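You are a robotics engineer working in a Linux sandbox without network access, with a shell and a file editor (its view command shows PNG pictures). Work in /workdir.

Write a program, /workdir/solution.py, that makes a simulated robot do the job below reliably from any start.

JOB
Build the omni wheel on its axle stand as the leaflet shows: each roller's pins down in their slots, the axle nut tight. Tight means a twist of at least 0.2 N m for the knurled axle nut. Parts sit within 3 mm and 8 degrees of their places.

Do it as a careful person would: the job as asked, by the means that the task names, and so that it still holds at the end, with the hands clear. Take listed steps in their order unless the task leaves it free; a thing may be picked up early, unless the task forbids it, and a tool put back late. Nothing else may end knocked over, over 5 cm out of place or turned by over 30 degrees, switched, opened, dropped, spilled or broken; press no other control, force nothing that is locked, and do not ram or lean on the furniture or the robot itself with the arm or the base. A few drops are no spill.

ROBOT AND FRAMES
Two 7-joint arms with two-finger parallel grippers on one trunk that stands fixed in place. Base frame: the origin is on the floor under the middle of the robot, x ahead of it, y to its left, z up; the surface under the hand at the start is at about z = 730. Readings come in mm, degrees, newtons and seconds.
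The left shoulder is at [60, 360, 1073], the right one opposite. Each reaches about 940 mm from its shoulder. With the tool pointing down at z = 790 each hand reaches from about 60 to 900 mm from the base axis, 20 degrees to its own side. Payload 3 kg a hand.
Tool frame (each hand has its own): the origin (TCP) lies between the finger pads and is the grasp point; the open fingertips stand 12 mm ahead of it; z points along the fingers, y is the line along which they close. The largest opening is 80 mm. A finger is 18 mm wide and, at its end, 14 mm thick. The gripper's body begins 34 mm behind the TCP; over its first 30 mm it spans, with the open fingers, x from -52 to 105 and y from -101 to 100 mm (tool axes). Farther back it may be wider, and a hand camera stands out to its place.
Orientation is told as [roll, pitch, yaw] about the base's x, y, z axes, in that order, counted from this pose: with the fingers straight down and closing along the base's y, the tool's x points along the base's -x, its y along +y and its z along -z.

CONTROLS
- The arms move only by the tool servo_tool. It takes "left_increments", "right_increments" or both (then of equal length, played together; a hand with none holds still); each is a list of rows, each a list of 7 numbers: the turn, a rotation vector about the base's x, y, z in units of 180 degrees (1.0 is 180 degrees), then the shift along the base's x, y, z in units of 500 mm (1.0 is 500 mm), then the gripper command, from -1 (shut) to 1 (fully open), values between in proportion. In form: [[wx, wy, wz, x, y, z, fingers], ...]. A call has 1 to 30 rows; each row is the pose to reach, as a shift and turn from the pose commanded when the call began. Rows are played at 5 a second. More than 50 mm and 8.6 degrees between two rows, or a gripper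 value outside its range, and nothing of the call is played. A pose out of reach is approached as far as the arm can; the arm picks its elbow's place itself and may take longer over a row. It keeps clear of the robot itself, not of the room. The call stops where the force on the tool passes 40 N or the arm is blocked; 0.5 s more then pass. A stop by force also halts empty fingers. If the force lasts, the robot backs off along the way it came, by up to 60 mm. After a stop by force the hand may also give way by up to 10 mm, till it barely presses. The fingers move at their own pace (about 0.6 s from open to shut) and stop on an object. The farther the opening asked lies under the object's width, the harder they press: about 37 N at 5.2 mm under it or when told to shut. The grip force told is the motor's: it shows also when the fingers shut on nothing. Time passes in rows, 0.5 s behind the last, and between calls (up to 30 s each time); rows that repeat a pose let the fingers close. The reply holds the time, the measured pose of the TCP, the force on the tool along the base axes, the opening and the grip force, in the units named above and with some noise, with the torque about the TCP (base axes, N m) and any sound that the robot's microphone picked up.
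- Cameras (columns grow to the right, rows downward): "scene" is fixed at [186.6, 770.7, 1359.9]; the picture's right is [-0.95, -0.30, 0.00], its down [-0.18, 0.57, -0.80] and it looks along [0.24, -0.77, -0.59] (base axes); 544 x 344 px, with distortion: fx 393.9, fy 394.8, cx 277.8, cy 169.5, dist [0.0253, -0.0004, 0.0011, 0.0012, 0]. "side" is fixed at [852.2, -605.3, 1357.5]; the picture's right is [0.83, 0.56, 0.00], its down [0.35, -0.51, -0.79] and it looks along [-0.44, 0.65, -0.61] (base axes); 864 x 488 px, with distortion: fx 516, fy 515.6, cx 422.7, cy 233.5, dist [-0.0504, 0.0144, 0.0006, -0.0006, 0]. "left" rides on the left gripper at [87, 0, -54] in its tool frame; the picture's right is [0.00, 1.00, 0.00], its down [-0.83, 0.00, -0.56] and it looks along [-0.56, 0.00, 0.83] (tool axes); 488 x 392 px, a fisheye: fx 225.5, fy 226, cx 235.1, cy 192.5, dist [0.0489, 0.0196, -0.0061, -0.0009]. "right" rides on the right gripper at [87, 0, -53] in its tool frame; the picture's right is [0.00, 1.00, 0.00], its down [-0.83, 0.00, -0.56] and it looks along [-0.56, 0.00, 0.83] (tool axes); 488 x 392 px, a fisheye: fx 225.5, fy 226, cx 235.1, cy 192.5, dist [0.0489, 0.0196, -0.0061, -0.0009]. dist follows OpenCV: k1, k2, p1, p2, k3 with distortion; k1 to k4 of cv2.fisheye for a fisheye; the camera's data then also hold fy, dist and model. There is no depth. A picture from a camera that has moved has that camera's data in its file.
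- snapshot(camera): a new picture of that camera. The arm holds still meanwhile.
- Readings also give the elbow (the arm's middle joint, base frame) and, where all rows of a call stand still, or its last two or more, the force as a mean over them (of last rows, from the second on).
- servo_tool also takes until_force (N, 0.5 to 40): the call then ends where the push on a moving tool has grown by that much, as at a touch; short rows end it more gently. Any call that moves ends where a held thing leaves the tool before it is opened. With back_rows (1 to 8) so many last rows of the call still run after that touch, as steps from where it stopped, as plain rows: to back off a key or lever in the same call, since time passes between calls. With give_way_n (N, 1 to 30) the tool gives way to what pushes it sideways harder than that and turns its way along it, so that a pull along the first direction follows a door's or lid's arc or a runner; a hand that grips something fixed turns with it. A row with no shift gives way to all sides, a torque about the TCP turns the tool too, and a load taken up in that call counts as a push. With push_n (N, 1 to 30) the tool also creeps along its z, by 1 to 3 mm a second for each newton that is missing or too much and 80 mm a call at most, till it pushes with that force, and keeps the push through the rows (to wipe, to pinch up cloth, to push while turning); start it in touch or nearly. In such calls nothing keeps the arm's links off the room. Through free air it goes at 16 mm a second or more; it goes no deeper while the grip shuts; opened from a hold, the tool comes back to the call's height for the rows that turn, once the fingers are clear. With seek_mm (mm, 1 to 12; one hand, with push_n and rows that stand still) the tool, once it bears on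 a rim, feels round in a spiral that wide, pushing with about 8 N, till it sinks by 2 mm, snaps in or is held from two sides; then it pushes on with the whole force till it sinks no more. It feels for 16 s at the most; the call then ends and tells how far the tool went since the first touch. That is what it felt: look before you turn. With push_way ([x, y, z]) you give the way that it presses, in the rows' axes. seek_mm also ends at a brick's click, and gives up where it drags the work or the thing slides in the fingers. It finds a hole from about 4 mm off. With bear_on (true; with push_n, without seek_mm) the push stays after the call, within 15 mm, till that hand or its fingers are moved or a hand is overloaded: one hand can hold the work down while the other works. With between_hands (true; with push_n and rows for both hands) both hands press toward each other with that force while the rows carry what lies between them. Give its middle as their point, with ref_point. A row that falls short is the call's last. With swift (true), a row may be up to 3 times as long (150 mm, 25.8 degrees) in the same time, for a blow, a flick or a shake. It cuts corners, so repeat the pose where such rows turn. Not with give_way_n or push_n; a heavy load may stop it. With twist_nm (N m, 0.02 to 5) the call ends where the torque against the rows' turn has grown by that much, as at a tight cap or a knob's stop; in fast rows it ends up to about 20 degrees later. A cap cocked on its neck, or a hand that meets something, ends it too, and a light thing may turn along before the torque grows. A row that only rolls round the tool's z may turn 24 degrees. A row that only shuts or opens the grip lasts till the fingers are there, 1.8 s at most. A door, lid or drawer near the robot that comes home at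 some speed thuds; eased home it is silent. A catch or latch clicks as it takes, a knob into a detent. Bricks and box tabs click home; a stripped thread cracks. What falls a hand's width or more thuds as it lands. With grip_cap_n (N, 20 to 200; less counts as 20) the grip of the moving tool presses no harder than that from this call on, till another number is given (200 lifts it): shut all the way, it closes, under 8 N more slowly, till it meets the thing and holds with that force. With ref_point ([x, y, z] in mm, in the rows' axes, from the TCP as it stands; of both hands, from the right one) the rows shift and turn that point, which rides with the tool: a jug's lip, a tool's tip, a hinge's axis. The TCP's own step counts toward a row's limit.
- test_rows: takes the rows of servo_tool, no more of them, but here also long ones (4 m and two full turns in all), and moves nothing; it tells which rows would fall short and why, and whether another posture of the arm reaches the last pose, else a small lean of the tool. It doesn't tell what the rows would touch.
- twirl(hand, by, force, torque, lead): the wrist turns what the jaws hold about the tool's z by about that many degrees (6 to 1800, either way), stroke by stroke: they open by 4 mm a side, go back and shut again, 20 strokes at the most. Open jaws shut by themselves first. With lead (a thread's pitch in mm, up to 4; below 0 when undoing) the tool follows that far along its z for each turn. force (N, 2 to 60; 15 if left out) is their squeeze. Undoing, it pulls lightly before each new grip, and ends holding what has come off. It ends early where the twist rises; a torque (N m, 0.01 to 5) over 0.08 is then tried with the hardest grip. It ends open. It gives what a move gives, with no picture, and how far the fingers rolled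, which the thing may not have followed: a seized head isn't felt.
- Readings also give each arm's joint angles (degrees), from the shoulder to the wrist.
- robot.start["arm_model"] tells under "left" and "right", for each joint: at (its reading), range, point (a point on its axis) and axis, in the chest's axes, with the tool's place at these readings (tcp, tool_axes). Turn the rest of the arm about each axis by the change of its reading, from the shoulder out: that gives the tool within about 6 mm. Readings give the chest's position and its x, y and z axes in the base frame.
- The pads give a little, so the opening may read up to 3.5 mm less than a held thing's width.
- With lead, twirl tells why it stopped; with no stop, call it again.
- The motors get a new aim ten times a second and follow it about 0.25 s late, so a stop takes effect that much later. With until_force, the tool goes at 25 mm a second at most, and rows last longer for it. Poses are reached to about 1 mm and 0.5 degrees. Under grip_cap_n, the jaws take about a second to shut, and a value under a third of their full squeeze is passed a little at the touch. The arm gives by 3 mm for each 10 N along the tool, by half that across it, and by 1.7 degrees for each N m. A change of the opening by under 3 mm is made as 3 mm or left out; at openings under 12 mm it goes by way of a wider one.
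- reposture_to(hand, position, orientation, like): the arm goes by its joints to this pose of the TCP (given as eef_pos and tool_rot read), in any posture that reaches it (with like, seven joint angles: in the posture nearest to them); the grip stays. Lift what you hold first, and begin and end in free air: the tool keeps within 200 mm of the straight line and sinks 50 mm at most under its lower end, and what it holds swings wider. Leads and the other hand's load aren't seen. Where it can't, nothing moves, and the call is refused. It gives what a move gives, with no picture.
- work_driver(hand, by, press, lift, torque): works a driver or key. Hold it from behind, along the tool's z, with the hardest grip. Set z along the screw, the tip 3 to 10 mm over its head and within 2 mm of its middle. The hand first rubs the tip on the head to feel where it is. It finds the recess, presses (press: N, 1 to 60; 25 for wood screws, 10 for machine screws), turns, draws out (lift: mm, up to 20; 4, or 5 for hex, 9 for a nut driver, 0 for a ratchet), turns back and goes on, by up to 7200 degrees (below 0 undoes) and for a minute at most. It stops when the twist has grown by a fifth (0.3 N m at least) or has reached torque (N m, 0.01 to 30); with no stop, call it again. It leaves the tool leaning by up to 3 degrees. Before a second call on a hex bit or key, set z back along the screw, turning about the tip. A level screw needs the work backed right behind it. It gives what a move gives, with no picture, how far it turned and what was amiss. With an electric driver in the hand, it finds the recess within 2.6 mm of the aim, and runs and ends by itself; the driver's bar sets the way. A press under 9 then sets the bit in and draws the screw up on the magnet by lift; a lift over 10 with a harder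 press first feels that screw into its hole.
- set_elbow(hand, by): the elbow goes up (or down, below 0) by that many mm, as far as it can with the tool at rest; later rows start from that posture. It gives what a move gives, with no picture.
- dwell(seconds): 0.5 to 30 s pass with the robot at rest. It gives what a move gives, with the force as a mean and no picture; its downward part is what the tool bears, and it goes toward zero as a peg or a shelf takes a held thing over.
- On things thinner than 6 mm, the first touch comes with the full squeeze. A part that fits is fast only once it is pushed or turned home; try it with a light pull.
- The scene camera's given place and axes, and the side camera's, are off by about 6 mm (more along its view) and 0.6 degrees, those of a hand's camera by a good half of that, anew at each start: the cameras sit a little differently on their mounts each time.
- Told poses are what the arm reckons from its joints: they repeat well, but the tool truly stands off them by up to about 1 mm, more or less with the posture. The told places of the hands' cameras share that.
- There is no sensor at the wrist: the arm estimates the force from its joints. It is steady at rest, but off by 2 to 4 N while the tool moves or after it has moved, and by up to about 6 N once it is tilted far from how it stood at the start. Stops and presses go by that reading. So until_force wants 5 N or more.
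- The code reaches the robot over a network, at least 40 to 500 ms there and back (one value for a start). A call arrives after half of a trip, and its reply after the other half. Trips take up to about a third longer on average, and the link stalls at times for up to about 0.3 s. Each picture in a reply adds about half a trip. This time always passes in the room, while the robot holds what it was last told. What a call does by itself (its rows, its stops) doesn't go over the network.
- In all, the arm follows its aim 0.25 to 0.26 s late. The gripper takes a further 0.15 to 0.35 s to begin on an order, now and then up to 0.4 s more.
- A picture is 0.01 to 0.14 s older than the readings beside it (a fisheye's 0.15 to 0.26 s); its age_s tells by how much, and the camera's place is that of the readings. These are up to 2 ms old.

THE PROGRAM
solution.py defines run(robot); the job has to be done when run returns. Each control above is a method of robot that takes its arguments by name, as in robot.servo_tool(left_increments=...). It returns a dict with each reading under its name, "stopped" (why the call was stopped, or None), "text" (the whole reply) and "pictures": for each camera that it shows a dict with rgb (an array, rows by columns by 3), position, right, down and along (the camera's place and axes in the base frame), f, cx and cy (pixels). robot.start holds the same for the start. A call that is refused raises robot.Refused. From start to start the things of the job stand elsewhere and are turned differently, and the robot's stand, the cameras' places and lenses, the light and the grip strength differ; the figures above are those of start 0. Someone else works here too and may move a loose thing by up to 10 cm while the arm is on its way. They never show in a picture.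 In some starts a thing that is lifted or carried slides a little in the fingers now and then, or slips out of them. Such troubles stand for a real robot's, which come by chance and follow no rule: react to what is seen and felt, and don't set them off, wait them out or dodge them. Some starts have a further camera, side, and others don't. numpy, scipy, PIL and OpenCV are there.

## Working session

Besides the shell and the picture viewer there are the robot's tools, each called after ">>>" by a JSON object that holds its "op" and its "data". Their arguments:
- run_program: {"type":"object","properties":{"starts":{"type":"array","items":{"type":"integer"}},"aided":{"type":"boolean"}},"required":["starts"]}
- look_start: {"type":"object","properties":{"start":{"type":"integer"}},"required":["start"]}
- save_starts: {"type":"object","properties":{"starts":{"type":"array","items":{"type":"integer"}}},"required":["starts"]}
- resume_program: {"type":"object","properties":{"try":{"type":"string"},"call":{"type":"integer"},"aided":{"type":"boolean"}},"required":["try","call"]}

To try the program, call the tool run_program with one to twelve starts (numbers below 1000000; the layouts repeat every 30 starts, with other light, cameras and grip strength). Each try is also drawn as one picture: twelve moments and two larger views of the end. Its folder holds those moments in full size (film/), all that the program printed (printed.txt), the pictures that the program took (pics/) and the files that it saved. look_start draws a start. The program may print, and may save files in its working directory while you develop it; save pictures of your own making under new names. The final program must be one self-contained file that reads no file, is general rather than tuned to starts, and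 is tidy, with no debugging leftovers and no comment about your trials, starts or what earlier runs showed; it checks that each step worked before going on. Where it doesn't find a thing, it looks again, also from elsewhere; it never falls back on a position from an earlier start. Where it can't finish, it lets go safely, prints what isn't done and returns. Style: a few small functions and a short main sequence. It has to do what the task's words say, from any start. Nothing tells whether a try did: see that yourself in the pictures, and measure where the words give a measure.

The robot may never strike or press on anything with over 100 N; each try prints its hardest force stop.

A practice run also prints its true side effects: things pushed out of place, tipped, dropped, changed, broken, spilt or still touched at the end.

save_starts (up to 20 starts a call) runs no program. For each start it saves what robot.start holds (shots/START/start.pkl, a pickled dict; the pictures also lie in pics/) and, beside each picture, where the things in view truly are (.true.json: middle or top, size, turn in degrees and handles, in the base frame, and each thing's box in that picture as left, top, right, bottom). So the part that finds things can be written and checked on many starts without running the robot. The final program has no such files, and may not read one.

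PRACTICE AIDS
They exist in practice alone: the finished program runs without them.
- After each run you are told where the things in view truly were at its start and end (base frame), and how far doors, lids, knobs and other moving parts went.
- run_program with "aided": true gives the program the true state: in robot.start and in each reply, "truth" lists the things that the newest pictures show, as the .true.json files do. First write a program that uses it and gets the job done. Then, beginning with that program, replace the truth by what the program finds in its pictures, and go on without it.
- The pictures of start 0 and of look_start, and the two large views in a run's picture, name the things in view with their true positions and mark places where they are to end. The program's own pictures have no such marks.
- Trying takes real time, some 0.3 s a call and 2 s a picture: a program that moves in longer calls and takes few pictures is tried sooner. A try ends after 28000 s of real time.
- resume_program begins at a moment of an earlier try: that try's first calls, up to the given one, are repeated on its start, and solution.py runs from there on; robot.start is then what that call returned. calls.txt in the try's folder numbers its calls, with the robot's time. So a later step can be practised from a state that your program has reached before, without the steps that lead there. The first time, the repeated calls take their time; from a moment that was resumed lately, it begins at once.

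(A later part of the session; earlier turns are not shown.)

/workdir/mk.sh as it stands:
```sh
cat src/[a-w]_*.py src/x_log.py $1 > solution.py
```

>>> {"op": "run_program", "data": {"starts": [120,123,124,125,126,127,128,130,131,132,134,135], "aided": false}}

```text
start 120: the program ran to its end; ended at 1192 s after 613 calls; force stops 0; side effects: none; picture: runs/029_start120/film.png
truly, at the start (base frame, mm): axle stand middle [365.0, 30.0, 785.0], turned 15.0 degrees; roller carrier middle [543.0, 36.0, 749.0], turned -116.0 degrees; double carrier middle [442.0, 336.0, 750.0], turned -45.0 degrees; spoked cover middle [540.0, 168.0, 750.0], turned -172.0 degrees; rubber roller middle [345.0, -139.0, 753.0], turned -91.0 degrees; rubber roller middle [345.0, -181.0, 753.0], turned -91.0 degrees; rubber roller middle [344.0, -223.0, 753.0], turned -91.0 degrees; rubber roller middle [344.0, -265.0, 753.0], turned -91.0 degrees; rubber roller middle [445.0, -140.0, 753.0], turned -91.0 degrees; rubber roller middle [445.0, -182.0, 753.0], turned -91.0 degrees; rubber roller middle [444.0, -224.0, 753.0], turned -91.0 degrees; rubber roller middle [444.0, -266.0, 753.0], turned -91.0 degrees; knurled axle nut middle [506.0, -353.0, 737.0], turned 58.0 degrees; omni wheel leaflet middle [758.0, 142.0, 863.0], turned -86.0 degrees; blue project board middle [422.0, 0.0, 743.0], turned -91.0 degrees
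truly, at the end (base frame, mm): axle stand middle [359.0, 37.0, 785.0], turned -68.0 degrees; roller carrier middle [359.0, 38.0, 771.0], turned 112.0 degrees; double carrier middle [359.0, 38.0, 788.0], turned -158.0 degrees; spoked cover middle [359.0, 38.0, 807.0], turned 112.0 degrees; rubber roller middle [375.0, 1.0, 774.0], turned 112.0 degrees; rubber roller middle [345.0, 75.0, 774.0], turned -68.0 degrees; rubber roller middle [396.0, 23.0, 795.0], turned 157.0 degrees; rubber roller middle [323.0, 54.0, 795.0], turned 156.0 degrees; rubber roller middle [396.0, 53.0, 774.0], turned -158.0 degrees; rubber roller middle [323.0, 24.0, 774.0], turned -158.0 degrees; rubber roller middle [375.0, 74.0, 795.0], turned -113.0 degrees; rubber roller middle [344.0, 2.0, 795.0], turned 67.0 degrees; knurled axle nut middle [359.0, 37.0, 822.0], turned -137.0 degrees; boxed gyro board middle [550.0, 535.0, 738.0], turned -96.0 degrees; servo horn pack middle [470.0, 470.0, 738.0], turned -12.0 degrees; red plug middle [584.0, -710.0, 735.0], turned 90.0 degrees
truly, parts that move: brown mailer right inner wall turns from 90 (shut) to 0 (open) degrees: 0 at the start, 0 to 0 on the way, 0 at the end; brown mailer right wall top turns from 90 (shut) to 0 (open) degrees: 0 at the start, 0 to 0 on the way, 0 at the end; brown mailer right outer wall turns from 90 (shut) to 0 (open) degrees: -0 at the start, -0 to -0 on the way, -0 at the end
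The wheel is built and its nut is tight.

start 123: the program ran to its end; ended at 1078 s after 644 calls; force stops 0; side effects: none; picture: runs/029_start123/film.png
truly, at the start (base frame, mm): axle stand middle [286.0, 54.0, 785.0], turned -162.0 degrees; roller carrier middle [344.0, 184.0, 749.0], turned -91.0 degrees; double carrier middle [418.0, 431.0, 749.0], turned -74.0 degrees; spoked cover middle [564.0, 146.0, 750.0], turned -102.0 degrees; rubber roller middle [354.0, -49.0, 753.0], turned -91.0 degrees; rubber roller middle [353.0, -91.0, 753.0], turned -91.0 degrees; rubber roller middle [352.0, -133.0, 753.0], turned -91.0 degrees; rubber roller middle [351.0, -175.0, 753.0], turned -91.0 degrees; rubber roller middle [454.0, -52.0, 753.0], turned -91.0 degrees; rubber roller middle [453.0, -93.0, 753.0], turned -91.0 degrees; rubber roller middle [452.0, -135.0, 753.0], turned -91.0 degrees; rubber roller middle [451.0, -177.0, 753.0], turned -91.0 degrees; knurled axle nut middle [422.0, 18.0, 749.0], turned -21.0 degrees; blue project board middle [433.0, 89.0, 743.0], turned -91.0 degrees; omni wheel leaflet middle [778.0, 73.0, 863.0], turned -93.0 degrees; servo horn pack middle [470.0, 570.0, 738.0], turned -12.0 degrees
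truly, at the end (base frame, mm): axle stand middle [290.0, 53.0, 785.0], turned 150.0 degrees; roller carrier middle [290.0, 53.0, 771.0], turned -120.0 degrees; double carrier middle [290.0, 53.0, 788.0], turned 150.0 degrees; spoked cover middle [290.0, 54.0, 807.0], turned 149.0 degrees; rubber roller middle [310.0, 87.0, 774.0], turned -120.0 degrees; rubber roller middle [256.0, 72.0, 774.0], turned 150.0 degrees; rubber roller middle [270.0, 19.0, 774.0], turned -120.0 degrees; rubber roller middle [252.0, 43.0, 795.0], turned -165.0 degrees; rubber roller middle [324.0, 33.0, 774.0], turned -30.0 degrees; rubber roller middle [280.0, 91.0, 795.0], turned -75.0 degrees; rubber roller middle [300.0, 15.0, 795.0], turned 105.0 degrees; rubber roller middle [328.0, 63.0, 795.0], turned -166.0 degrees; knurled axle nut middle [290.0, 53.0, 822.0], turned -38.0 degrees; servo horn pack middle [470.0, 570.0, 738.0], turned -12.0 degrees; brown mailer right inner wall middle [397.0, 666.0, 731.0], turned to 0.0 degrees (shut 90.0, open 0.0); brown mailer right wall top middle [397.0, 700.0, 731.0], turned to 0.0 degrees (shut 90.0, open 0.0)
truly, parts that move: brown mailer right inner wall turns from 90 (shut) to 0 (open) degrees: 0 at the start, 0 to 0 on the way, 0 at the end; brown mailer right wall top turns from 90 (shut) to 0 (open) degrees: 0 at the start, 0 to 0 on the way, 0 at the end
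The wheel is built and its nut is tight.

start 124: the program ran to its end; ended at 903 s after 603 calls; force stops 0; side effects: none; picture: runs/029_start124/film.png
truly, at the start (base frame, mm): axle stand middle [583.0, 54.0, 785.0], turned 148.0 degrees; roller carrier middle [431.0, 87.0, 749.0], turned 164.0 degrees; double carrier middle [577.0, 358.0, 752.0], turned 162.0 degrees; spoked cover middle [442.0, 322.0, 750.0], turned 89.0 degrees; rubber roller middle [443.0, -90.0, 753.0], turned -91.0 degrees; rubber roller middle [442.0, -132.0, 753.0], turned -91.0 degrees; rubber roller middle [441.0, -174.0, 753.0], turned -91.0 degrees; rubber roller middle [440.0, -216.0, 753.0], turned -91.0 degrees; rubber roller middle [543.0, -93.0, 753.0], turned -91.0 degrees; rubber roller middle [542.0, -135.0, 753.0], turned -91.0 degrees; rubber roller middle [541.0, -177.0, 753.0], turned -91.0 degrees; rubber roller middle [539.0, -219.0, 753.0], turned -91.0 degrees; knurled axle nut middle [492.0, -122.0, 749.0], turned 78.0 degrees; omni wheel leaflet middle [867.0, 138.0, 863.0], turned -85.0 degrees; blue project board middle [521.0, 48.0, 743.0], turned -91.0 degrees; servo horn pack middle [570.0, 570.0, 738.0], turned -12.0 degrees
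truly, at the end (base frame, mm): axle stand middle [587.0, 46.0, 785.0], turned 37.0 degrees; roller carrier middle [587.0, 46.0, 771.0], turned 36.0 degrees; double carrier middle [587.0, 46.0, 788.0], turned 36.0 degrees; spoked cover middle [587.0, 46.0, 807.0], turned -54.0 degrees; rubber roller middle [563.0, 77.0, 774.0], turned 126.0 degrees; rubber roller middle [555.0, 22.0, 774.0], turned -144.0 degrees; rubber roller middle [593.0, 84.0, 795.0], turned -99.0 degrees; rubber roller middle [581.0, 6.0, 795.0], turned 81.0 degrees; rubber roller middle [610.0, 13.0, 774.0], turned 126.0 degrees; rubber roller middle [618.0, 68.0, 774.0], turned -144.0 degrees; rubber roller middle [626.0, 39.0, 795.0], turned 171.0 degrees; rubber roller middle [548.0, 51.0, 795.0], turned 171.0 degrees; knurled axle nut middle [587.0, 46.0, 822.0], turned -72.0 degrees; brown mailer right inner wall middle [497.0, 666.0, 731.0], turned to 0.0 degrees (shut 90.0, open 0.0); brown mailer right wall top middle [497.0, 700.0, 731.0], turned to 0.0 degrees (shut 90.0, open 0.0); brown mailer right front ear middle [410.0, 745.0, 731.0], turned to -0.0 degrees (shut 90.0, open 0.0)
truly, parts that move: brown mailer right inner wall turns from 90 (shut) to 0 (open) degrees: 0 at the start, 0 to 0 on the way, 0 at the end; brown mailer right wall top turns from 90 (shut) to 0 (open) degrees: 0 at the start, 0 to 0 on the way, 0 at the end; brown mailer right front ear turns from 90 (shut) to 0 (open) degrees: -0 at the start, -0 to -0 on the way, -0 at the end
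The wheel is built and its nut is tight.

start 125: the program ran to its end; ended at 1128 s after 770 calls; force stops 0; side effects: none; picture: runs/029_start125/film.png
truly, at the start (base frame, mm): axle stand middle [653.0, -169.0, 785.0], turned -38.0 degrees; roller carrier middle [390.0, -43.0, 749.0], turned 15.0 degrees; double carrier middle [578.0, 294.0, 752.0], turned -89.0 degrees; spoked cover middle [581.0, 116.0, 750.0], turned 22.0 degrees; rubber roller middle [448.0, -125.0, 753.0], turned -90.0 degrees; rubber roller middle [448.0, -167.0, 753.0], turned -90.0 degrees; rubber roller middle [449.0, -209.0, 753.0], turned -90.0 degrees; rubber roller middle [449.0, -251.0, 753.0], turned -90.0 degrees; rubber roller middle [548.0, -124.0, 753.0], turned -90.0 degrees; rubber roller middle [548.0, -166.0, 753.0], turned -90.0 degrees; rubber roller middle [549.0, -208.0, 753.0], turned -90.0 degrees; rubber roller middle [549.0, -250.0, 753.0], turned -90.0 degrees; knurled axle nut middle [680.0, -46.0, 749.0], turned 45.0 degrees; blue project board middle [522.0, 16.0, 743.0], turned -90.0 degrees; omni wheel leaflet middle [874.0, 100.0, 863.0], turned -84.0 degrees
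truly, at the end (base frame, mm): axle stand middle [655.0, -166.0, 785.0], turned -60.0 degrees; roller carrier middle [654.0, -166.0, 771.0], turned 31.0 degrees; double carrier middle [654.0, -166.0, 788.0], turned -59.0 degrees; spoked cover middle [654.0, -166.0, 807.0], turned -59.0 degrees; rubber roller middle [645.0, -204.0, 795.0], turned -104.0 degrees; rubber roller middle [664.0, -127.0, 795.0], turned -104.0 degrees; rubber roller middle [616.0, -155.0, 795.0], turned -15.0 degrees; rubber roller middle [692.0, -175.0, 795.0], turned -14.0 degrees; rubber roller middle [620.0, -185.0, 774.0], turned -149.0 degrees; rubber roller middle [688.0, -145.0, 774.0], turned 31.0 degrees; rubber roller middle [634.0, -131.0, 774.0], turned -59.0 degrees; rubber roller middle [675.0, -199.0, 774.0], turned -59.0 degrees; knurled axle nut middle [655.0, -166.0, 822.0], turned 63.0 degrees; brown mailer right front ear middle [410.0, 695.0, 731.0], turned to -0.0 degrees (shut 90.0, open 0.0); brown mailer right inner wall middle [497.0, 616.0, 731.0], turned to 0.0 degrees (shut 90.0, open 0.0); brown mailer right wall top middle [497.0, 650.0, 731.0], turned to 0.0 degrees (shut 90.0, open 0.0)
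truly, parts that move: brown mailer right inner wall turns from 90 (shut) to 0 (open) degrees: 0 at the start, 0 to 0 on the way, 0 at the end; brown mailer right front ear turns from 90 (shut) to 0 (open) degrees: -0 at the start, -0 to -0 on the way, -0 at the end; brown mailer right wall top turns from 90 (shut) to 0 (open) degrees: 0 at the start, 0 to 0 on the way, 0 at the end
mounting the roller: it slipped out of the fingers
mounting the double carrier: it slipped out of the fingers
mounting the roller: it slipped out of the fingers
The wheel is built and its nut is tight.

start 126: the program ran to its end; ended at 968 s after 609 calls; force stops 0; side effects: none; picture: runs/029_start126/film.png
truly, at the start (base frame, mm): axle stand middle [437.0, 3.0, 785.0], turned 120.0 degrees; roller carrier middle [383.0, 133.0, 749.0], turned 3.0 degrees; double carrier middle [620.0, 236.0, 752.0], turned 178.0 degrees; spoked cover middle [475.0, 275.0, 750.0], turned 50.0 degrees; rubber roller middle [453.0, -167.0, 753.0], turned -88.0 degrees; rubber roller middle [455.0, -209.0, 753.0], turned -88.0 degrees; rubber roller middle [456.0, -251.0, 753.0], turned -88.0 degrees; rubber roller middle [457.0, -293.0, 753.0], turned -88.0 degrees; rubber roller middle [553.0, -164.0, 753.0], turned -88.0 degrees; rubber roller middle [555.0, -206.0, 753.0], turned -88.0 degrees; rubber roller middle [556.0, -248.0, 753.0], turned -88.0 degrees; rubber roller middle [557.0, -290.0, 753.0], turned -88.0 degrees; knurled axle nut middle [437.0, -111.0, 749.0], turned 150.0 degrees; blue project board middle [524.0, -24.0, 743.0], turned -88.0 degrees; servo horn pack middle [570.0, 420.0, 738.0], turned -12.0 degrees
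truly, at the end (base frame, mm): axle stand middle [442.0, -1.0, 785.0], turned 85.0 degrees; roller carrier middle [442.0, -2.0, 771.0], turned -94.0 degrees; double carrier middle [442.0, -2.0, 788.0], turned 176.0 degrees; spoked cover middle [442.0, -2.0, 807.0], turned -4.0 degrees; rubber roller middle [482.0, -5.0, 774.0], turned -5.0 degrees; rubber roller middle [403.0, 1.0, 774.0], turned 176.0 degrees; rubber roller middle [472.0, 24.0, 795.0], turned -139.0 degrees; rubber roller middle [413.0, -28.0, 795.0], turned -139.0 degrees; rubber roller middle [445.0, 38.0, 774.0], turned -94.0 degrees; rubber roller middle [440.0, -41.0, 774.0], turned -94.0 degrees; rubber roller middle [416.0, 28.0, 795.0], turned 131.0 degrees; rubber roller middle [468.0, -32.0, 795.0], turned 131.0 degrees; knurled axle nut middle [442.0, -1.0, 822.0], turned 91.0 degrees; brown mailer right front ear middle [410.0, 595.0, 731.0], turned to -0.0 degrees (shut 90.0, open 0.0); brown mailer right outer wall middle [497.0, 585.0, 731.0], turned to -0.0 degrees (shut 90.0, open 0.0); brown mailer front wall middle [409.0, 710.0, 731.0], turned to 0.0 degrees (shut 90.0, open 0.0)
truly, parts that move: brown mailer right inner wall turns from 90 (shut) to 0 (open) degrees: 0 at the start, 0 to 0 on the way, 0 at the end; brown mailer right wall top turns from 90 (shut) to 0 (open) degrees: 0 at the start, 0 to 0 on the way, 0 at the end; brown mailer right front ear turns from 90 (shut) to 0 (open) degrees: -0 at the start, -0 to -0 on the way, -0 at the end; brown mailer right outer wall turns from 90 (shut) to 0 (open) degrees: -0 at the start, -0 to -0 on the way, -0 at the end; brown mailer front wall turns from 90 (shut) to 0 (open) degrees: 0 at the start, 0 to 0 on the way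, 0 at the end
mounting the roller: it isn't where it was
The wheel is built and its nut is tight.

start 127: the program ran to its end; ended at 932 s after 632 calls; force stops 0; side effects: none; picture: runs/029_start127/film.png
truly, at the start (base frame, mm): axle stand middle [493.0, 64.0, 785.0], turned -42.0 degrees; roller carrier middle [520.0, 220.0, 749.0], turned -162.0 degrees; double carrier middle [600.0, 418.0, 752.0], turned -122.0 degrees; spoked cover middle [648.0, 212.0, 750.0], turned -82.0 degrees; rubber roller middle [449.0, -31.0, 753.0], turned -92.0 degrees; rubber roller middle [447.0, -73.0, 753.0], turned -92.0 degrees; rubber roller middle [446.0, -115.0, 753.0], turned -92.0 degrees; rubber roller middle [445.0, -157.0, 753.0], turned -92.0 degrees; rubber roller middle [548.0, -34.0, 753.0], turned -92.0 degrees; rubber roller middle [547.0, -76.0, 753.0], turned -92.0 degrees; rubber roller middle [546.0, -118.0, 753.0], turned -92.0 degrees; rubber roller middle [545.0, -160.0, 753.0], turned -92.0 degrees; knurled axle nut middle [604.0, 122.0, 749.0], turned 25.0 degrees; omni wheel leaflet middle [822.0, 56.0, 863.0], turned -88.0 degrees; blue project board middle [527.0, 107.0, 743.0], turned -92.0 degrees
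truly, at the end (base frame, mm): axle stand middle [494.0, 69.0, 785.0], turned -91.0 degrees; roller carrier middle [494.0, 69.0, 771.0], turned 89.0 degrees; double carrier middle [494.0, 68.0, 788.0], turned 89.0 degrees; spoked cover middle [494.0, 68.0, 807.0], turned 179.0 degrees; rubber roller middle [533.0, 68.0, 774.0], turned 179.0 degrees; rubber roller middle [454.0, 69.0, 774.0], turned -1.0 degrees; rubber roller middle [521.0, 96.0, 795.0], turned -136.0 degrees; rubber roller middle [465.0, 41.0, 795.0], turned -136.0 degrees; rubber roller middle [495.0, 108.0, 774.0], turned -91.0 degrees; rubber roller middle [493.0, 29.0, 774.0], turned 90.0 degrees; rubber roller middle [466.0, 96.0, 795.0], turned -46.0 degrees; rubber roller middle [521.0, 40.0, 795.0], turned 134.0 degrees; knurled axle nut middle [494.0, 69.0, 822.0], turned 71.0 degrees; brown mailer right inner wall middle [497.0, 666.0, 731.0], turned to 0.0 degrees (shut 90.0, open 0.0); brown mailer right wall top middle [497.0, 700.0, 731.0], turned to 0.0 degrees (shut 90.0, open 0.0); brown mailer right front ear middle [410.0, 745.0, 731.0], turned to -0.0 degrees (shut 90.0, open 0.0)
truly, parts that move: brown mailer right inner wall turns from 90 (shut) to 0 (open) degrees: 0 at the start, 0 to 0 on the way, 0 at the end; brown mailer right wall top turns from 90 (shut) to 0 (open) degrees: 0 at the start, 0 to 0 on the way, 0 at the end; brown mailer right front ear turns from 90 (shut) to 0 (open) degrees: -0 at the start, -0 to -0 on the way, -0 at the end
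mounting the roller: it slipped out of the fingers
mounting the roller: it slipped out of the fingers
The wheel is built and its nut is tight.

start 128: the program ran to its end; ended at 876 s after 563 calls; force stops 0; side effects: none; picture: runs/029_start128/film.png
truly, at the start (base frame, mm): axle stand middle [599.0, 25.0, 785.0], turned 161.0 degrees; roller carrier middle [443.0, 246.0, 749.0], turned 1.0 degrees; double carrier middle [412.0, 404.0, 752.0], turned 66.0 degrees; spoked cover middle [612.0, 272.0, 750.0], turned 172.0 degrees; rubber roller middle [432.0, -60.0, 753.0], turned -88.0 degrees; rubber roller middle [433.0, -102.0, 753.0], turned -88.0 degrees; rubber roller middle [435.0, -144.0, 753.0], turned -88.0 degrees; rubber roller middle [436.0, -186.0, 753.0], turned -88.0 degrees; rubber roller middle [532.0, -57.0, 753.0], turned -88.0 degrees; rubber roller middle [533.0, -99.0, 753.0], turned -88.0 degrees; rubber roller middle [535.0, -141.0, 753.0], turned -88.0 degrees; rubber roller middle [536.0, -183.0, 753.0], turned -88.0 degrees; knurled axle nut middle [400.0, 22.0, 749.0], turned 160.0 degrees; blue project board middle [502.0, 83.0, 743.0], turned -88.0 degrees; omni wheel leaflet middle [833.0, 116.0, 863.0], turned -81.0 degrees
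truly, at the end (base frame, mm): axle stand middle [593.0, 31.0, 785.0], turned 53.0 degrees; roller carrier middle [593.0, 31.0, 771.0], turned -127.0 degrees; double carrier middle [593.0, 31.0, 788.0], turned -127.0 degrees; spoked cover middle [593.0, 31.0, 807.0], turned 53.0 degrees; rubber roller middle [562.0, 55.0, 774.0], turned 143.0 degrees; rubber roller middle [598.0, -8.0, 795.0], turned 98.0 degrees; rubber roller middle [587.0, 70.0, 795.0], turned -82.0 degrees; rubber roller middle [554.0, 26.0, 795.0], turned -172.0 degrees; rubber roller middle [569.0, 0.0, 774.0], turned -127.0 degrees; rubber roller middle [625.0, 8.0, 774.0], turned 143.0 degrees; rubber roller middle [616.0, 63.0, 774.0], turned 53.0 degrees; rubber roller middle [632.0, 37.0, 795.0], turned -172.0 degrees; knurled axle nut middle [593.0, 31.0, 822.0], turned 112.0 degrees; brown mailer right inner wall middle [447.0, 666.0, 731.0], turned to 0.0 degrees (shut 90.0, open 0.0); brown mailer right wall top middle [447.0, 700.0, 731.0], turned to 0.0 degrees (shut 90.0, open 0.0); servo horn pack middle [520.0, 570.0, 738.0], turned -12.0 degrees
truly, parts that move: brown mailer right inner wall turns from 90 (shut) to 0 (open) degrees: 0 at the start, 0 to 0 on the way, 0 at the end; brown mailer right wall top turns from 90 (shut) to 0 (open) degrees: 0 at the start, 0 to 0 on the way, 0 at the end
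The wheel is built and its nut is tight.

start 130: the program ran to its end; ended at 950 s after 638 calls; force stops 0; side effects: none; picture: runs/029_start130/film.png
truly, at the start (base frame, mm): axle stand middle [384.0, -12.0, 785.0], turned 2.0 degrees; roller carrier middle [282.0, 104.0, 749.0], turned 58.0 degrees; double carrier middle [428.0, 333.0, 752.0], turned -45.0 degrees; spoked cover middle [563.0, 72.0, 750.0], turned -96.0 degrees; rubber roller middle [357.0, -93.0, 753.0], turned -87.0 degrees; rubber roller middle [358.0, -135.0, 753.0], turned -87.0 degrees; rubber roller middle [360.0, -177.0, 753.0], turned -87.0 degrees; rubber roller middle [362.0, -219.0, 753.0], turned -87.0 degrees; rubber roller middle [456.0, -88.0, 753.0], turned -87.0 degrees; rubber roller middle [458.0, -130.0, 753.0], turned -87.0 degrees; rubber roller middle [460.0, -172.0, 753.0], turned -87.0 degrees; rubber roller middle [462.0, -214.0, 753.0], turned -87.0 degrees; knurled axle nut middle [471.0, 141.0, 749.0], turned -119.0 degrees; omni wheel leaflet middle [771.0, 125.0, 863.0], turned -89.0 degrees; blue project board middle [425.0, 51.0, 743.0], turned -87.0 degrees
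truly, at the end (base frame, mm): axle stand middle [395.0, -14.0, 785.0], turned -37.0 degrees; roller carrier middle [395.0, -15.0, 771.0], turned -37.0 degrees; double carrier middle [395.0, -15.0, 788.0], turned 143.0 degrees; spoked cover middle [395.0, -15.0, 807.0], turned 143.0 degrees; rubber roller middle [427.0, -39.0, 774.0], turned -37.0 degrees; rubber roller middle [364.0, 8.0, 774.0], turned 143.0 degrees; rubber roller middle [435.0, -9.0, 795.0], turned -172.0 degrees; rubber roller middle [357.0, -21.0, 795.0], turned -172.0 degrees; rubber roller middle [419.0, 16.0, 774.0], turned -127.0 degrees; rubber roller middle [372.0, -47.0, 774.0], turned -127.0 degrees; rubber roller middle [390.0, 24.0, 795.0], turned -82.0 degrees; rubber roller middle [401.0, -54.0, 795.0], turned 98.0 degrees; knurled axle nut middle [395.0, -14.0, 822.0], turned 100.0 degrees; brown mailer right inner wall middle [397.0, 616.0, 731.0], turned to 0.0 degrees (shut 90.0, open 0.0); brown mailer right wall top middle [397.0, 650.0, 731.0], turned to 0.0 degrees (shut 90.0, open 0.0); brown mailer right outer wall middle [397.0, 685.0, 731.0], turned to -0.0 degrees (shut 90.0, open 0.0)
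truly, parts that move: brown mailer right inner wall turns from 90 (shut) to 0 (open) degrees: 0 at the start, 0 to 0 on the way, 0 at the end; brown mailer right wall top turns from 90 (shut) to 0 (open) degrees: 0 at the start, 0 to 0 on the way, 0 at the end; brown mailer right outer wall turns from 90 (shut) to 0 (open) degrees: -0 at the start, -0 to -0 on the way, -0 at the end
mounting the roller: it doesn't sit in its seat
mounting the roller: there is no room to take it
mounting the roller: there is no room to take it
mounting the roller: there is no room to take it
mounting the roller: there is no room to take it
The wheel is built and its nut is tight.

start 131: the program ran to its end; ended at 1126 s after 672 calls; force stops 0; side effects: none; picture: runs/029_start131/film.png
truly, at the start (base frame, mm): axle stand middle [589.0, -125.0, 785.0], turned -94.0 degrees; roller carrier middle [470.0, 272.0, 749.0], turned 41.0 degrees; double carrier middle [460.0, 418.0, 752.0], turned 48.0 degrees; spoked cover middle [605.0, 197.0, 750.0], turned 13.0 degrees; rubber roller middle [393.0, -18.0, 753.0], turned -91.0 degrees; rubber roller middle [392.0, -60.0, 753.0], turned -91.0 degrees; rubber roller middle [391.0, -102.0, 753.0], turned -91.0 degrees; rubber roller middle [390.0, -144.0, 753.0], turned -91.0 degrees; rubber roller middle [493.0, -20.0, 753.0], turned -91.0 degrees; rubber roller middle [492.0, -62.0, 753.0], turned -91.0 degrees; rubber roller middle [491.0, -104.0, 753.0], turned -91.0 degrees; rubber roller middle [490.0, -146.0, 753.0], turned -91.0 degrees; knurled axle nut middle [299.0, 241.0, 743.0], turned 89.0 degrees; omni wheel leaflet middle [813.0, 180.0, 863.0], turned -97.0 degrees; blue project board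 middle [470.0, 121.0, 743.0], turned -91.0 degrees; red plug middle [634.0, -560.0, 735.0], turned 90.0 degrees
truly, at the end (base frame, mm): axle stand middle [589.0, -130.0, 785.0], turned -151.0 degrees; roller carrier middle [589.0, -131.0, 771.0], turned -61.0 degrees; double carrier middle [589.0, -131.0, 788.0], turned -61.0 degrees; spoked cover middle [589.0, -131.0, 807.0], turned -61.0 degrees; rubber roller middle [579.0, -169.0, 795.0], turned 74.0 degrees; rubber roller middle [551.0, -121.0, 795.0], turned -16.0 degrees; rubber roller middle [627.0, -142.0, 795.0], turned 164.0 degrees; rubber roller middle [600.0, -93.0, 795.0], turned -106.0 degrees; rubber roller middle [554.0, -151.0, 774.0], turned -151.0 degrees; rubber roller middle [569.0, -97.0, 774.0], turned -61.0 degrees; rubber roller middle [608.0, -166.0, 774.0], turned 119.0 degrees; rubber roller middle [623.0, -112.0, 774.0], turned -151.0 degrees; knurled axle nut middle [589.0, -130.0, 822.0], turned -166.0 degrees; servo horn pack middle [520.0, 620.0, 738.0], turned -12.0 degrees; brown mailer right inner wall middle [447.0, 716.0, 731.0], turned to 0.0 degrees (shut 90.0, open 0.0); brown mailer right wall top middle [447.0, 750.0, 731.0], turned to 0.0 degrees (shut 90.0, open 0.0)
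truly, parts that move: brown mailer right inner wall turns from 90 (shut) to 0 (open) degrees: 0 at the start, 0 to 0 on the way, 0 at the end; brown mailer right wall top turns from 90 (shut) to 0 (open) degrees: 0 at the start, 0 to 0 on the way, 0 at the end
The wheel is built and its nut is tight.

start 132: the program ran to its end; ended at 969 s after 657 calls; force stops 0; side effects: none; picture: runs/029_start132/film.png
truly, at the start (base frame, mm): axle stand middle [498.0, 15.0, 785.0], turned 42.0 degrees; roller carrier middle [360.0, 51.0, 749.0], turned -39.0 degrees; double carrier middle [373.0, 242.0, 752.0], turned -64.0 degrees; spoked cover middle [541.0, 209.0, 750.0], turned 117.0 degrees; rubber roller middle [393.0, -122.0, 753.0], turned -89.0 degrees; rubber roller middle [393.0, -164.0, 753.0], turned -89.0 degrees; rubber roller middle [394.0, -206.0, 753.0], turned -89.0 degrees; rubber roller middle [394.0, -248.0, 753.0], turned -89.0 degrees; rubber roller middle [493.0, -121.0, 753.0], turned -89.0 degrees; rubber roller middle [493.0, -163.0, 753.0], turned -89.0 degrees; rubber roller middle [494.0, -205.0, 753.0], turned -89.0 degrees; rubber roller middle [494.0, -247.0, 753.0], turned -89.0 degrees; knurled axle nut middle [646.0, 68.0, 737.0], turned 71.0 degrees; omni wheel leaflet middle [831.0, 54.0, 863.0], turned -101.0 degrees; blue project board middle [466.0, 20.0, 743.0], turned -89.0 degrees
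truly, at the end (base frame, mm): axle stand middle [502.0, 15.0, 785.0], turned -49.0 degrees; roller carrier middle [502.0, 15.0, 771.0], turned 130.0 degrees; double carrier middle [502.0, 15.0, 788.0], turned -139.0 degrees; spoked cover middle [502.0, 15.0, 807.0], turned 41.0 degrees; rubber roller middle [532.0, 40.0, 774.0], turned 40.0 degrees; rubber roller middle [472.0, -11.0, 774.0], turned -139.0 degrees; rubber roller middle [505.0, 54.0, 795.0], turned 86.0 degrees; rubber roller middle [499.0, -25.0, 795.0], turned -94.0 degrees; rubber roller middle [527.0, -15.0, 774.0], turned -50.0 degrees; rubber roller middle [477.0, 45.0, 774.0], turned 130.0 degrees; rubber roller middle [541.0, 12.0, 795.0], turned 176.0 degrees; rubber roller middle [463.0, 18.0, 795.0], turned 176.0 degrees; knurled axle nut middle [502.0, 15.0, 822.0], turned -150.0 degrees; brown mailer right inner wall middle [447.0, 616.0, 731.0], turned to 0.0 degrees (shut 90.0, open 0.0); brown mailer right wall top middle [447.0, 650.0, 731.0], turned to 0.0 degrees (shut 90.0, open 0.0); brown mailer right outer wall middle [447.0, 685.0, 731.0], turned to -0.0 degrees (shut 90.0, open 0.0)
truly, parts that move: brown mailer right inner wall turns from 90 (shut) to 0 (open) degrees: 0 at the start, 0 to 0 on the way, 0 at the end; brown mailer right wall top turns from 90 (shut) to 0 (open) degrees: 0 at the start, 0 to 0 on the way, 0 at the end; brown mailer right outer wall turns from 90 (shut) to 0 (open) degrees: -0 at the start, -0 to -0 on the way, -0 at the end
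mounting the roller: it doesn't sit in its seat
mounting the roller: there is no room to take it
The wheel is built and its nut is tight.

start 134: the program ran to its end; ended at 1297 s after 684 calls; force stops 0; side effects: none; picture: runs/029_start134/film.png
truly, at the start (base frame, mm): axle stand middle [694.0, -138.0, 785.0], turned -21.0 degrees; roller carrier middle [417.0, 141.0, 749.0], turned -87.0 degrees; double carrier middle [530.0, 318.0, 748.0], turned -85.0 degrees; spoked cover middle [689.0, 181.0, 750.0], turned 101.0 degrees; rubber roller middle [492.0, -169.0, 753.0], turned -89.0 degrees; rubber roller middle [493.0, -211.0, 753.0], turned -89.0 degrees; rubber roller middle [493.0, -253.0, 753.0], turned -89.0 degrees; rubber roller middle [494.0, -295.0, 753.0], turned -89.0 degrees; rubber roller middle [592.0, -168.0, 753.0], turned -89.0 degrees; rubber roller middle [593.0, -210.0, 753.0], turned -89.0 degrees; rubber roller middle [593.0, -252.0, 753.0], turned -89.0 degrees; rubber roller middle [594.0, -294.0, 753.0], turned -89.0 degrees; knurled axle nut middle [643.0, -386.0, 737.0], turned -178.0 degrees; blue project board middle [565.0, -28.0, 743.0], turned -89.0 degrees
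truly, at the end (base frame, mm): axle stand middle [696.0, -135.0, 785.0], turned -90.0 degrees; roller carrier middle [696.0, -134.0, 771.0], turned -179.0 degrees; double carrier middle [696.0, -134.0, 788.0], turned -179.0 degrees; spoked cover middle [696.0, -134.0, 807.0], turned 1.0 degrees; rubber roller middle [725.0, -161.0, 795.0], turned -44.0 degrees; rubber roller middle [724.0, -106.0, 795.0], turned 46.0 degrees; rubber roller middle [668.0, -107.0, 795.0], turned 136.0 degrees; rubber roller middle [669.0, -162.0, 795.0], turned -134.0 degrees; rubber roller middle [697.0, -174.0, 774.0], turned -89.0 degrees; rubber roller middle [736.0, -133.0, 774.0], turned -179.0 degrees; rubber roller middle [696.0, -95.0, 774.0], turned 91.0 degrees; rubber roller middle [657.0, -134.0, 774.0], turned -180.0 degrees; knurled axle nut middle [696.0, -135.0, 822.0], turned 28.0 degrees; brown mailer right front ear middle [460.0, 595.0, 731.0], turned to -0.0 degrees (shut 90.0, open 0.0); brown mailer front wall middle [459.0, 710.0, 731.0], turned to 0.0 degrees (shut 90.0, open 0.0); brown mailer right outer wall middle [547.0, 585.0, 731.0], turned to -0.0 degrees (shut 90.0, open 0.0)
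truly, parts that move: brown mailer right inner wall turns from 90 (shut) to 0 (open) degrees: 0 at the start, 0 to 0 on the way, 0 at the end; brown mailer right front ear turns from 90 (shut) to 0 (open) degrees: -0 at the start, -0 to -0 on the way, -0 at the end; brown mailer front wall turns from 90 (shut) to 0 (open) degrees: 0 at the start, 0 to 0 on the way, 0 at the end; brown mailer right outer wall turns from 90 (shut) to 0 (open) degrees: -0 at the start, -0 to -0 on the way, -0 at the end; brown mailer right wall top turns from 90 (shut) to 0 (open) degrees: 0 at the start, 0 to 0 on the way, 0 at the end
The wheel is built and its nut is tight.

start 135: the program ran to its end; ended at 1111 s after 644 calls; force stops 0; side effects: none; picture: runs/029_start135/film.png
truly, at the start (base frame, mm): axle stand middle [712.0, -270.0, 785.0], turned 88.0 degrees; roller carrier middle [654.0, -52.0, 749.0], turned -102.0 degrees; double carrier middle [652.0, 140.0, 752.0], turned 95.0 degrees; spoked cover middle [488.0, -41.0, 750.0], turned -96.0 degrees; rubber roller middle [495.0, -201.0, 753.0], turned -91.0 degrees; rubber roller middle [494.0, -243.0, 753.0], turned -91.0 degrees; rubber roller middle [493.0, -285.0, 753.0], turned -91.0 degrees; rubber roller middle [493.0, -327.0, 753.0], turned -91.0 degrees; rubber roller middle [595.0, -202.0, 753.0], turned -91.0 degrees; rubber roller middle [594.0, -244.0, 753.0], turned -91.0 degrees; rubber roller middle [593.0, -286.0, 753.0], turned -91.0 degrees; rubber roller middle [593.0, -328.0, 753.0], turned -91.0 degrees; knurled axle nut middle [536.0, -389.0, 743.0], turned -6.0 degrees; blue project board middle [572.0, -62.0, 743.0], turned -91.0 degrees; omni wheel leaflet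 middle [926.0, -40.0, 863.0], turned -103.0 degrees
truly, at the end (base frame, mm): axle stand middle [708.0, -269.0, 785.0], turned 45.0 degrees; roller carrier middle [708.0, -268.0, 771.0], turned 135.0 degrees; double carrier middle [708.0, -268.0, 788.0], turned 45.0 degrees; spoked cover middle [708.0, -268.0, 807.0], turned -135.0 degrees; rubber roller middle [708.0, -307.0, 795.0], turned -90.0 degrees; rubber roller middle [707.0, -229.0, 795.0], turned 90.0 degrees; rubber roller middle [747.0, -269.0, 795.0], turned 179.0 degrees; rubber roller middle [668.0, -268.0, 795.0], turned 180.0 degrees; rubber roller middle [679.0, -296.0, 774.0], turned -135.0 degrees; rubber roller middle [736.0, -240.0, 774.0], turned -135.0 degrees; rubber roller middle [736.0, -296.0, 774.0], turned -46.0 degrees; rubber roller middle [679.0, -240.0, 774.0], turned 135.0 degrees; knurled axle nut middle [708.0, -269.0, 822.0], turned -18.0 degrees; brown mailer right outer wall middle [547.0, 585.0, 731.0], turned to -0.0 degrees (shut 90.0, open 0.0); brown mailer right inner wall middle [547.0, 516.0, 731.0], turned to 0.0 degrees (shut 90.0, open 0.0); brown mailer right back ear middle [633.0, 595.0, 731.0], turned to 0.0 degrees (shut 90.0, open 0.0)
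truly, parts that move: brown mailer right inner wall turns from 90 (shut) to 0 (open) degrees: 0 at the start, 0 to 0 on the way, 0 at the end; brown mailer right outer wall turns from 90 (shut) to 0 (open) degrees: -0 at the start, -0 to -0 on the way, -0 at the end; brown mailer right wall top turns from 90 (shut) to 0 (open) degrees: 0 at the start, 0 to 0 on the way, 0 at the end; brown mailer right front ear turns from 90 (shut) to 0 (open) degrees: -0 at the start, -0 to -0 on the way, -0 at the end; brown mailer right back ear turns from 90 (shut) to 0 (open) degrees: 0 at the start, 0 to 0 on the way, 0 at the end; brown mailer front wall turns from 90 (shut) to 0 (open) degrees: 0 at the start, 0 to 0 on the way, 0 at the end
mounting the roller: it slipped out of the fingers
The wheel is built and its nut is tight.
```

```bash
cd /workdir && ls runs | grep 029 && cmp solution.py runs/029_start130/solution.py && cp solution.py old/solution_029.py && cat rs.py && ls runs/029_start130/pics | head -5 && ls runs/029_start130/pics | wc -l && head -5 runs/029_start130/calls.txt | cut -c1-200
```

```text
029_start120
029_start123
029_start124
029_start125
029_start126
029_start127
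029_start128
029_start130
029_start131
029_start132
029_start134
029_start135
# python3 rs.py RUN CALL [exp.py]: builds a solution.py that goes on from that call of that run
import sys,pickle,os,numpy as np
run,call=sys.argv[1],int(sys.argv[2])
D=pickle.load(open(f'runs/{run}/views.pkl','rb'))
d=([x for x in D if x['call']>call]+D[-1:])[0]
ml=D[0]['mount'];mr=[x['mount'] for x in D if x['mount'] is not ml][0]
L=lambda ps:[(n,T.round(5).tolist()) for n,T in ps]
st=dict(m=[ml.tolist(),mr.tolist()],arm=int(d['mount'] is not ml),things=L(d['things']),wheel=L(d['wheel']))
os.system('sh mk.sh')
open('solution.py','a').write(f'''
ST={st!r}
def restore(b):
    P={{p.name:p for p in (STAND,CARRIER,DOUBLE,COVER,NUT,ROLLER,RACK)}}
    for a,m in zip(b.arms,ST['m']): a.mount[:]=m
    b.arm=min(b.arms,key=lambda a:abs(a.at[1,3]))
    b.things=[Thing(P[n],np.array(T),n in('roller','axle stand')) for n,T in ST['things']]
    b.stand=[t for t in b.things if t.part is STAND][0]
    n=len(ST['wheel'])-1;b.built+=STEPS[:n];del STEPS[:n]
    r=[t.T for t in b.things if t.part is RACK];b.board=pose((r[0][:3,3]+r[1][:3,3])/2,wrap(heading(r[0][:,0]),180))@pose((24,203,0))
take_stock=restore
''' + (open(sys.argv[3]).read() if len(sys.argv)>3 else ''))
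000_left.json
000_left.png
000_right.json
000_right.png
000_scene.json
256
1 4.2 s servo_tool
2 6.9 s servo_tool
3 7.0 s snapshot
4 9.8 s servo_tool
5 9.8 s snapshot
```

View /workdir/runs/029_start130/film.png

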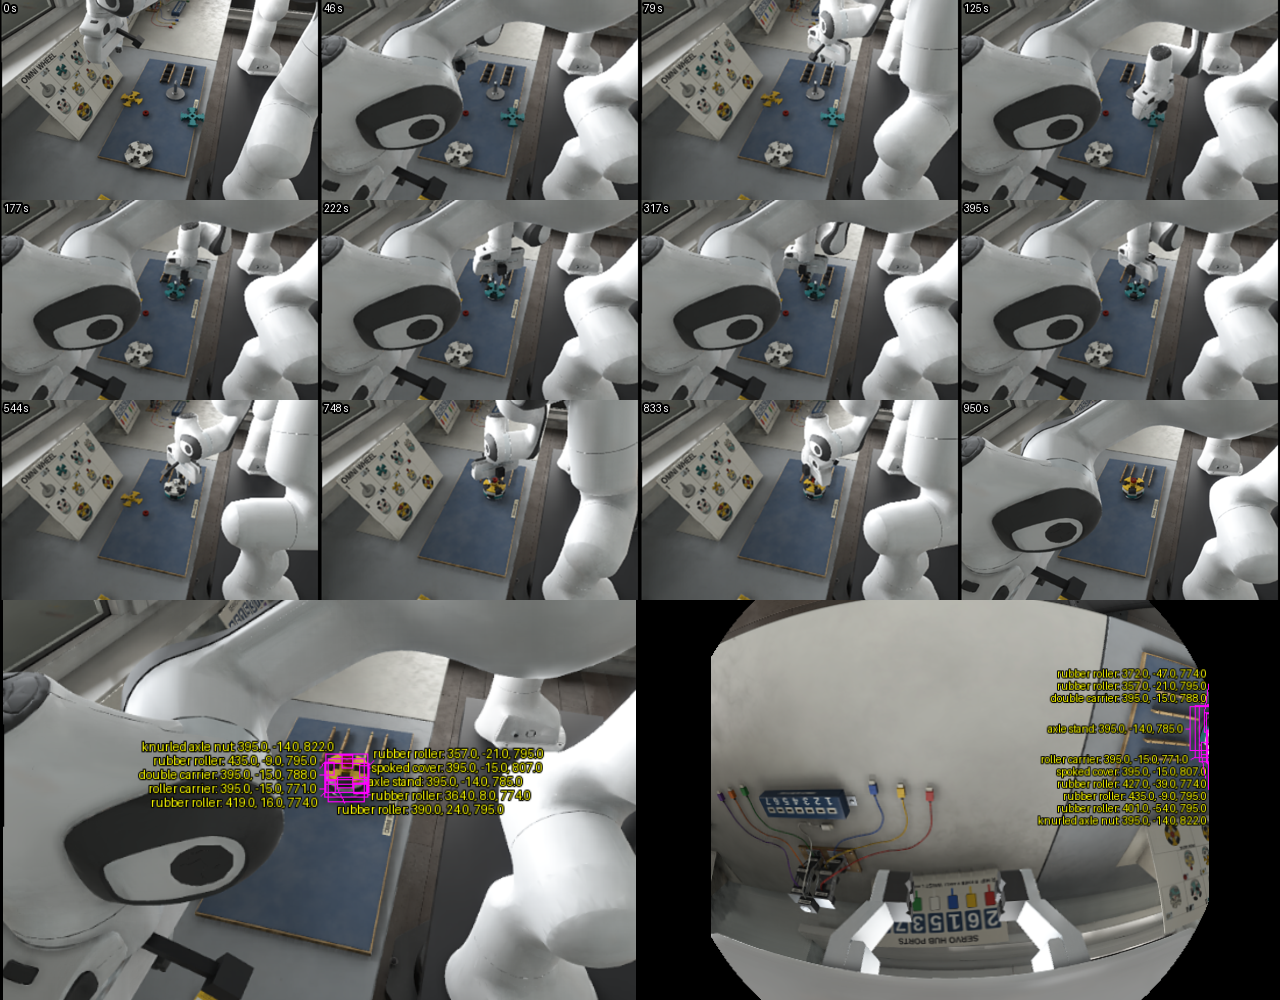

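```bash
cd /workdir && ls old/solution_029.py && sh mk.sh && python3 -c "import solution"
```

```text
old/solution_029.py
```

>>> {"op": "run_program", "data": {"starts": [130,132], "aided": true}}

```text
start 130: the program ran to its end; ended at 904 s after 612 calls; force stops 0; side effects: none; picture: runs/030_start130/film.png
truly, at the start (base frame, mm): axle stand middle [384.0, -12.0, 785.0], turned 2.0 degrees; roller carrier middle [282.0, 104.0, 749.0], turned 58.0 degrees; double carrier middle [428.0, 333.0, 752.0], turned -45.0 degrees; spoked cover middle [563.0, 72.0, 750.0], turned -96.0 degrees; rubber roller middle [357.0, -93.0, 753.0], turned -87.0 degrees; rubber roller middle [358.0, -135.0, 753.0], turned -87.0 degrees; rubber roller middle [360.0, -177.0, 753.0], turned -87.0 degrees; rubber roller middle [362.0, -219.0, 753.0], turned -87.0 degrees; rubber roller middle [456.0, -88.0, 753.0], turned -87.0 degrees; rubber roller middle [458.0, -130.0, 753.0], turned -87.0 degrees; rubber roller middle [460.0, -172.0, 753.0], turned -87.0 degrees; rubber roller middle [462.0, -214.0, 753.0], turned -87.0 degrees; knurled axle nut middle [471.0, 141.0, 749.0], turned -119.0 degrees; omni wheel leaflet middle [771.0, 125.0, 863.0], turned -89.0 degrees; blue project board middle [425.0, 51.0, 743.0], turned -87.0 degrees
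truly, at the end (base frame, mm): axle stand middle [393.0, -18.0, 785.0], turned -59.0 degrees; roller carrier middle [393.0, -18.0, 771.0], turned -60.0 degrees; double carrier middle [393.0, -18.0, 788.0], turned 120.0 degrees; spoked cover middle [393.0, -18.0, 807.0], turned 120.0 degrees; rubber roller middle [412.0, -53.0, 774.0], turned -60.0 degrees; rubber roller middle [373.0, 15.0, 774.0], turned 120.0 degrees; rubber roller middle [431.0, -29.0, 795.0], turned 165.0 degrees; rubber roller middle [355.0, -9.0, 795.0], turned 165.0 degrees; rubber roller middle [427.0, 1.0, 774.0], turned -150.0 degrees; rubber roller middle [359.0, -39.0, 774.0], turned -150.0 degrees; rubber roller middle [403.0, 20.0, 795.0], turned -105.0 degrees; rubber roller middle [383.0, -57.0, 795.0], turned 75.0 degrees; knurled axle nut middle [393.0, -18.0, 822.0], turned 73.0 degrees; brown mailer right inner wall middle [397.0, 616.0, 731.0], turned to 0.0 degrees (shut 90.0, open 0.0); brown mailer right wall top middle [397.0, 650.0, 731.0], turned to 0.0 degrees (shut 90.0, open 0.0); brown mailer right outer wall middle [397.0, 685.0, 731.0], turned to -0.0 degrees (shut 90.0, open 0.0)
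truly, parts that move: brown mailer right inner wall turns from 90 (shut) to 0 (open) degrees: 0 at the start, 0 to 0 on the way, 0 at the end; brown mailer right wall top turns from 90 (shut) to 0 (open) degrees: 0 at the start, 0 to 0 on the way, 0 at the end; brown mailer right outer wall turns from 90 (shut) to 0 (open) degrees: -0 at the start, -0 to -0 on the way, -0 at the end
mounting the roller: it doesn't sit in its seat
mounting the roller: there is no room to take it
mounting the roller: there is no room to take it
The wheel is built and its nut is tight.

start 132: the program ran to its end; ended at 990 s after 627 calls; force stops 0; side effects: none; picture: runs/030_start132/film.png
truly, at the start (base frame, mm): axle stand middle [498.0, 15.0, 785.0], turned 42.0 degrees; roller carrier middle [360.0, 51.0, 749.0], turned -39.0 degrees; double carrier middle [373.0, 242.0, 752.0], turned -64.0 degrees; spoked cover middle [541.0, 209.0, 750.0], turned 117.0 degrees; rubber roller middle [393.0, -122.0, 753.0], turned -89.0 degrees; rubber roller middle [393.0, -164.0, 753.0], turned -89.0 degrees; rubber roller middle [394.0, -206.0, 753.0], turned -89.0 degrees; rubber roller middle [394.0, -248.0, 753.0], turned -89.0 degrees; rubber roller middle [493.0, -121.0, 753.0], turned -89.0 degrees; rubber roller middle [493.0, -163.0, 753.0], turned -89.0 degrees; rubber roller middle [494.0, -205.0, 753.0], turned -89.0 degrees; rubber roller middle [494.0, -247.0, 753.0], turned -89.0 degrees; knurled axle nut middle [646.0, 68.0, 737.0], turned 71.0 degrees; omni wheel leaflet middle [831.0, 54.0, 863.0], turned -101.0 degrees; blue project board middle [466.0, 20.0, 743.0], turned -89.0 degrees
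truly, at the end (base frame, mm): axle stand middle [500.0, 17.0, 785.0], turned -25.0 degrees; roller carrier middle [500.0, 17.0, 771.0], turned 155.0 degrees; double carrier middle [500.0, 17.0, 788.0], turned -114.0 degrees; spoked cover middle [500.0, 17.0, 807.0], turned 66.0 degrees; rubber roller middle [517.0, 53.0, 774.0], turned 65.0 degrees; rubber roller middle [484.0, -19.0, 774.0], turned -115.0 degrees; rubber roller middle [486.0, 54.0, 795.0], turned 111.0 degrees; rubber roller middle [515.0, -20.0, 795.0], turned -69.0 degrees; rubber roller middle [536.0, 1.0, 774.0], turned -25.0 degrees; rubber roller middle [464.0, 33.0, 774.0], turned 155.0 degrees; rubber roller middle [537.0, 30.0, 795.0], turned -159.0 degrees; rubber roller middle [464.0, 3.0, 795.0], turned -159.0 degrees; knurled axle nut middle [500.0, 17.0, 822.0], turned -121.0 degrees; brown mailer right inner wall middle [447.0, 616.0, 731.0], turned to 0.0 degrees (shut 90.0, open 0.0); brown mailer right wall top middle [447.0, 650.0, 731.0], turned to 0.0 degrees (shut 90.0, open 0.0); brown mailer right outer wall middle [447.0, 685.0, 731.0], turned to -0.0 degrees (shut 90.0, open 0.0)
truly, parts that move: brown mailer right inner wall turns from 90 (shut) to 0 (open) degrees: 0 at the start, 0 to 0 on the way, 0 at the end; brown mailer right wall top turns from 90 (shut) to 0 (open) degrees: 0 at the start, 0 to 0 on the way, 0 at the end; brown mailer right outer wall turns from 90 (shut) to 0 (open) degrees: -0 at the start, -0 to -0 on the way, -0 at the end
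mounting the roller: it doesn't sit in its seat
mounting the roller: there is no room to take it
mounting the roller: there is no room to take it
mounting the roller: there is no room to take it
mounting the roller: there is no room to take it
mounting the roller: there is no room to take it
The wheel is built and its nut is tight.
```

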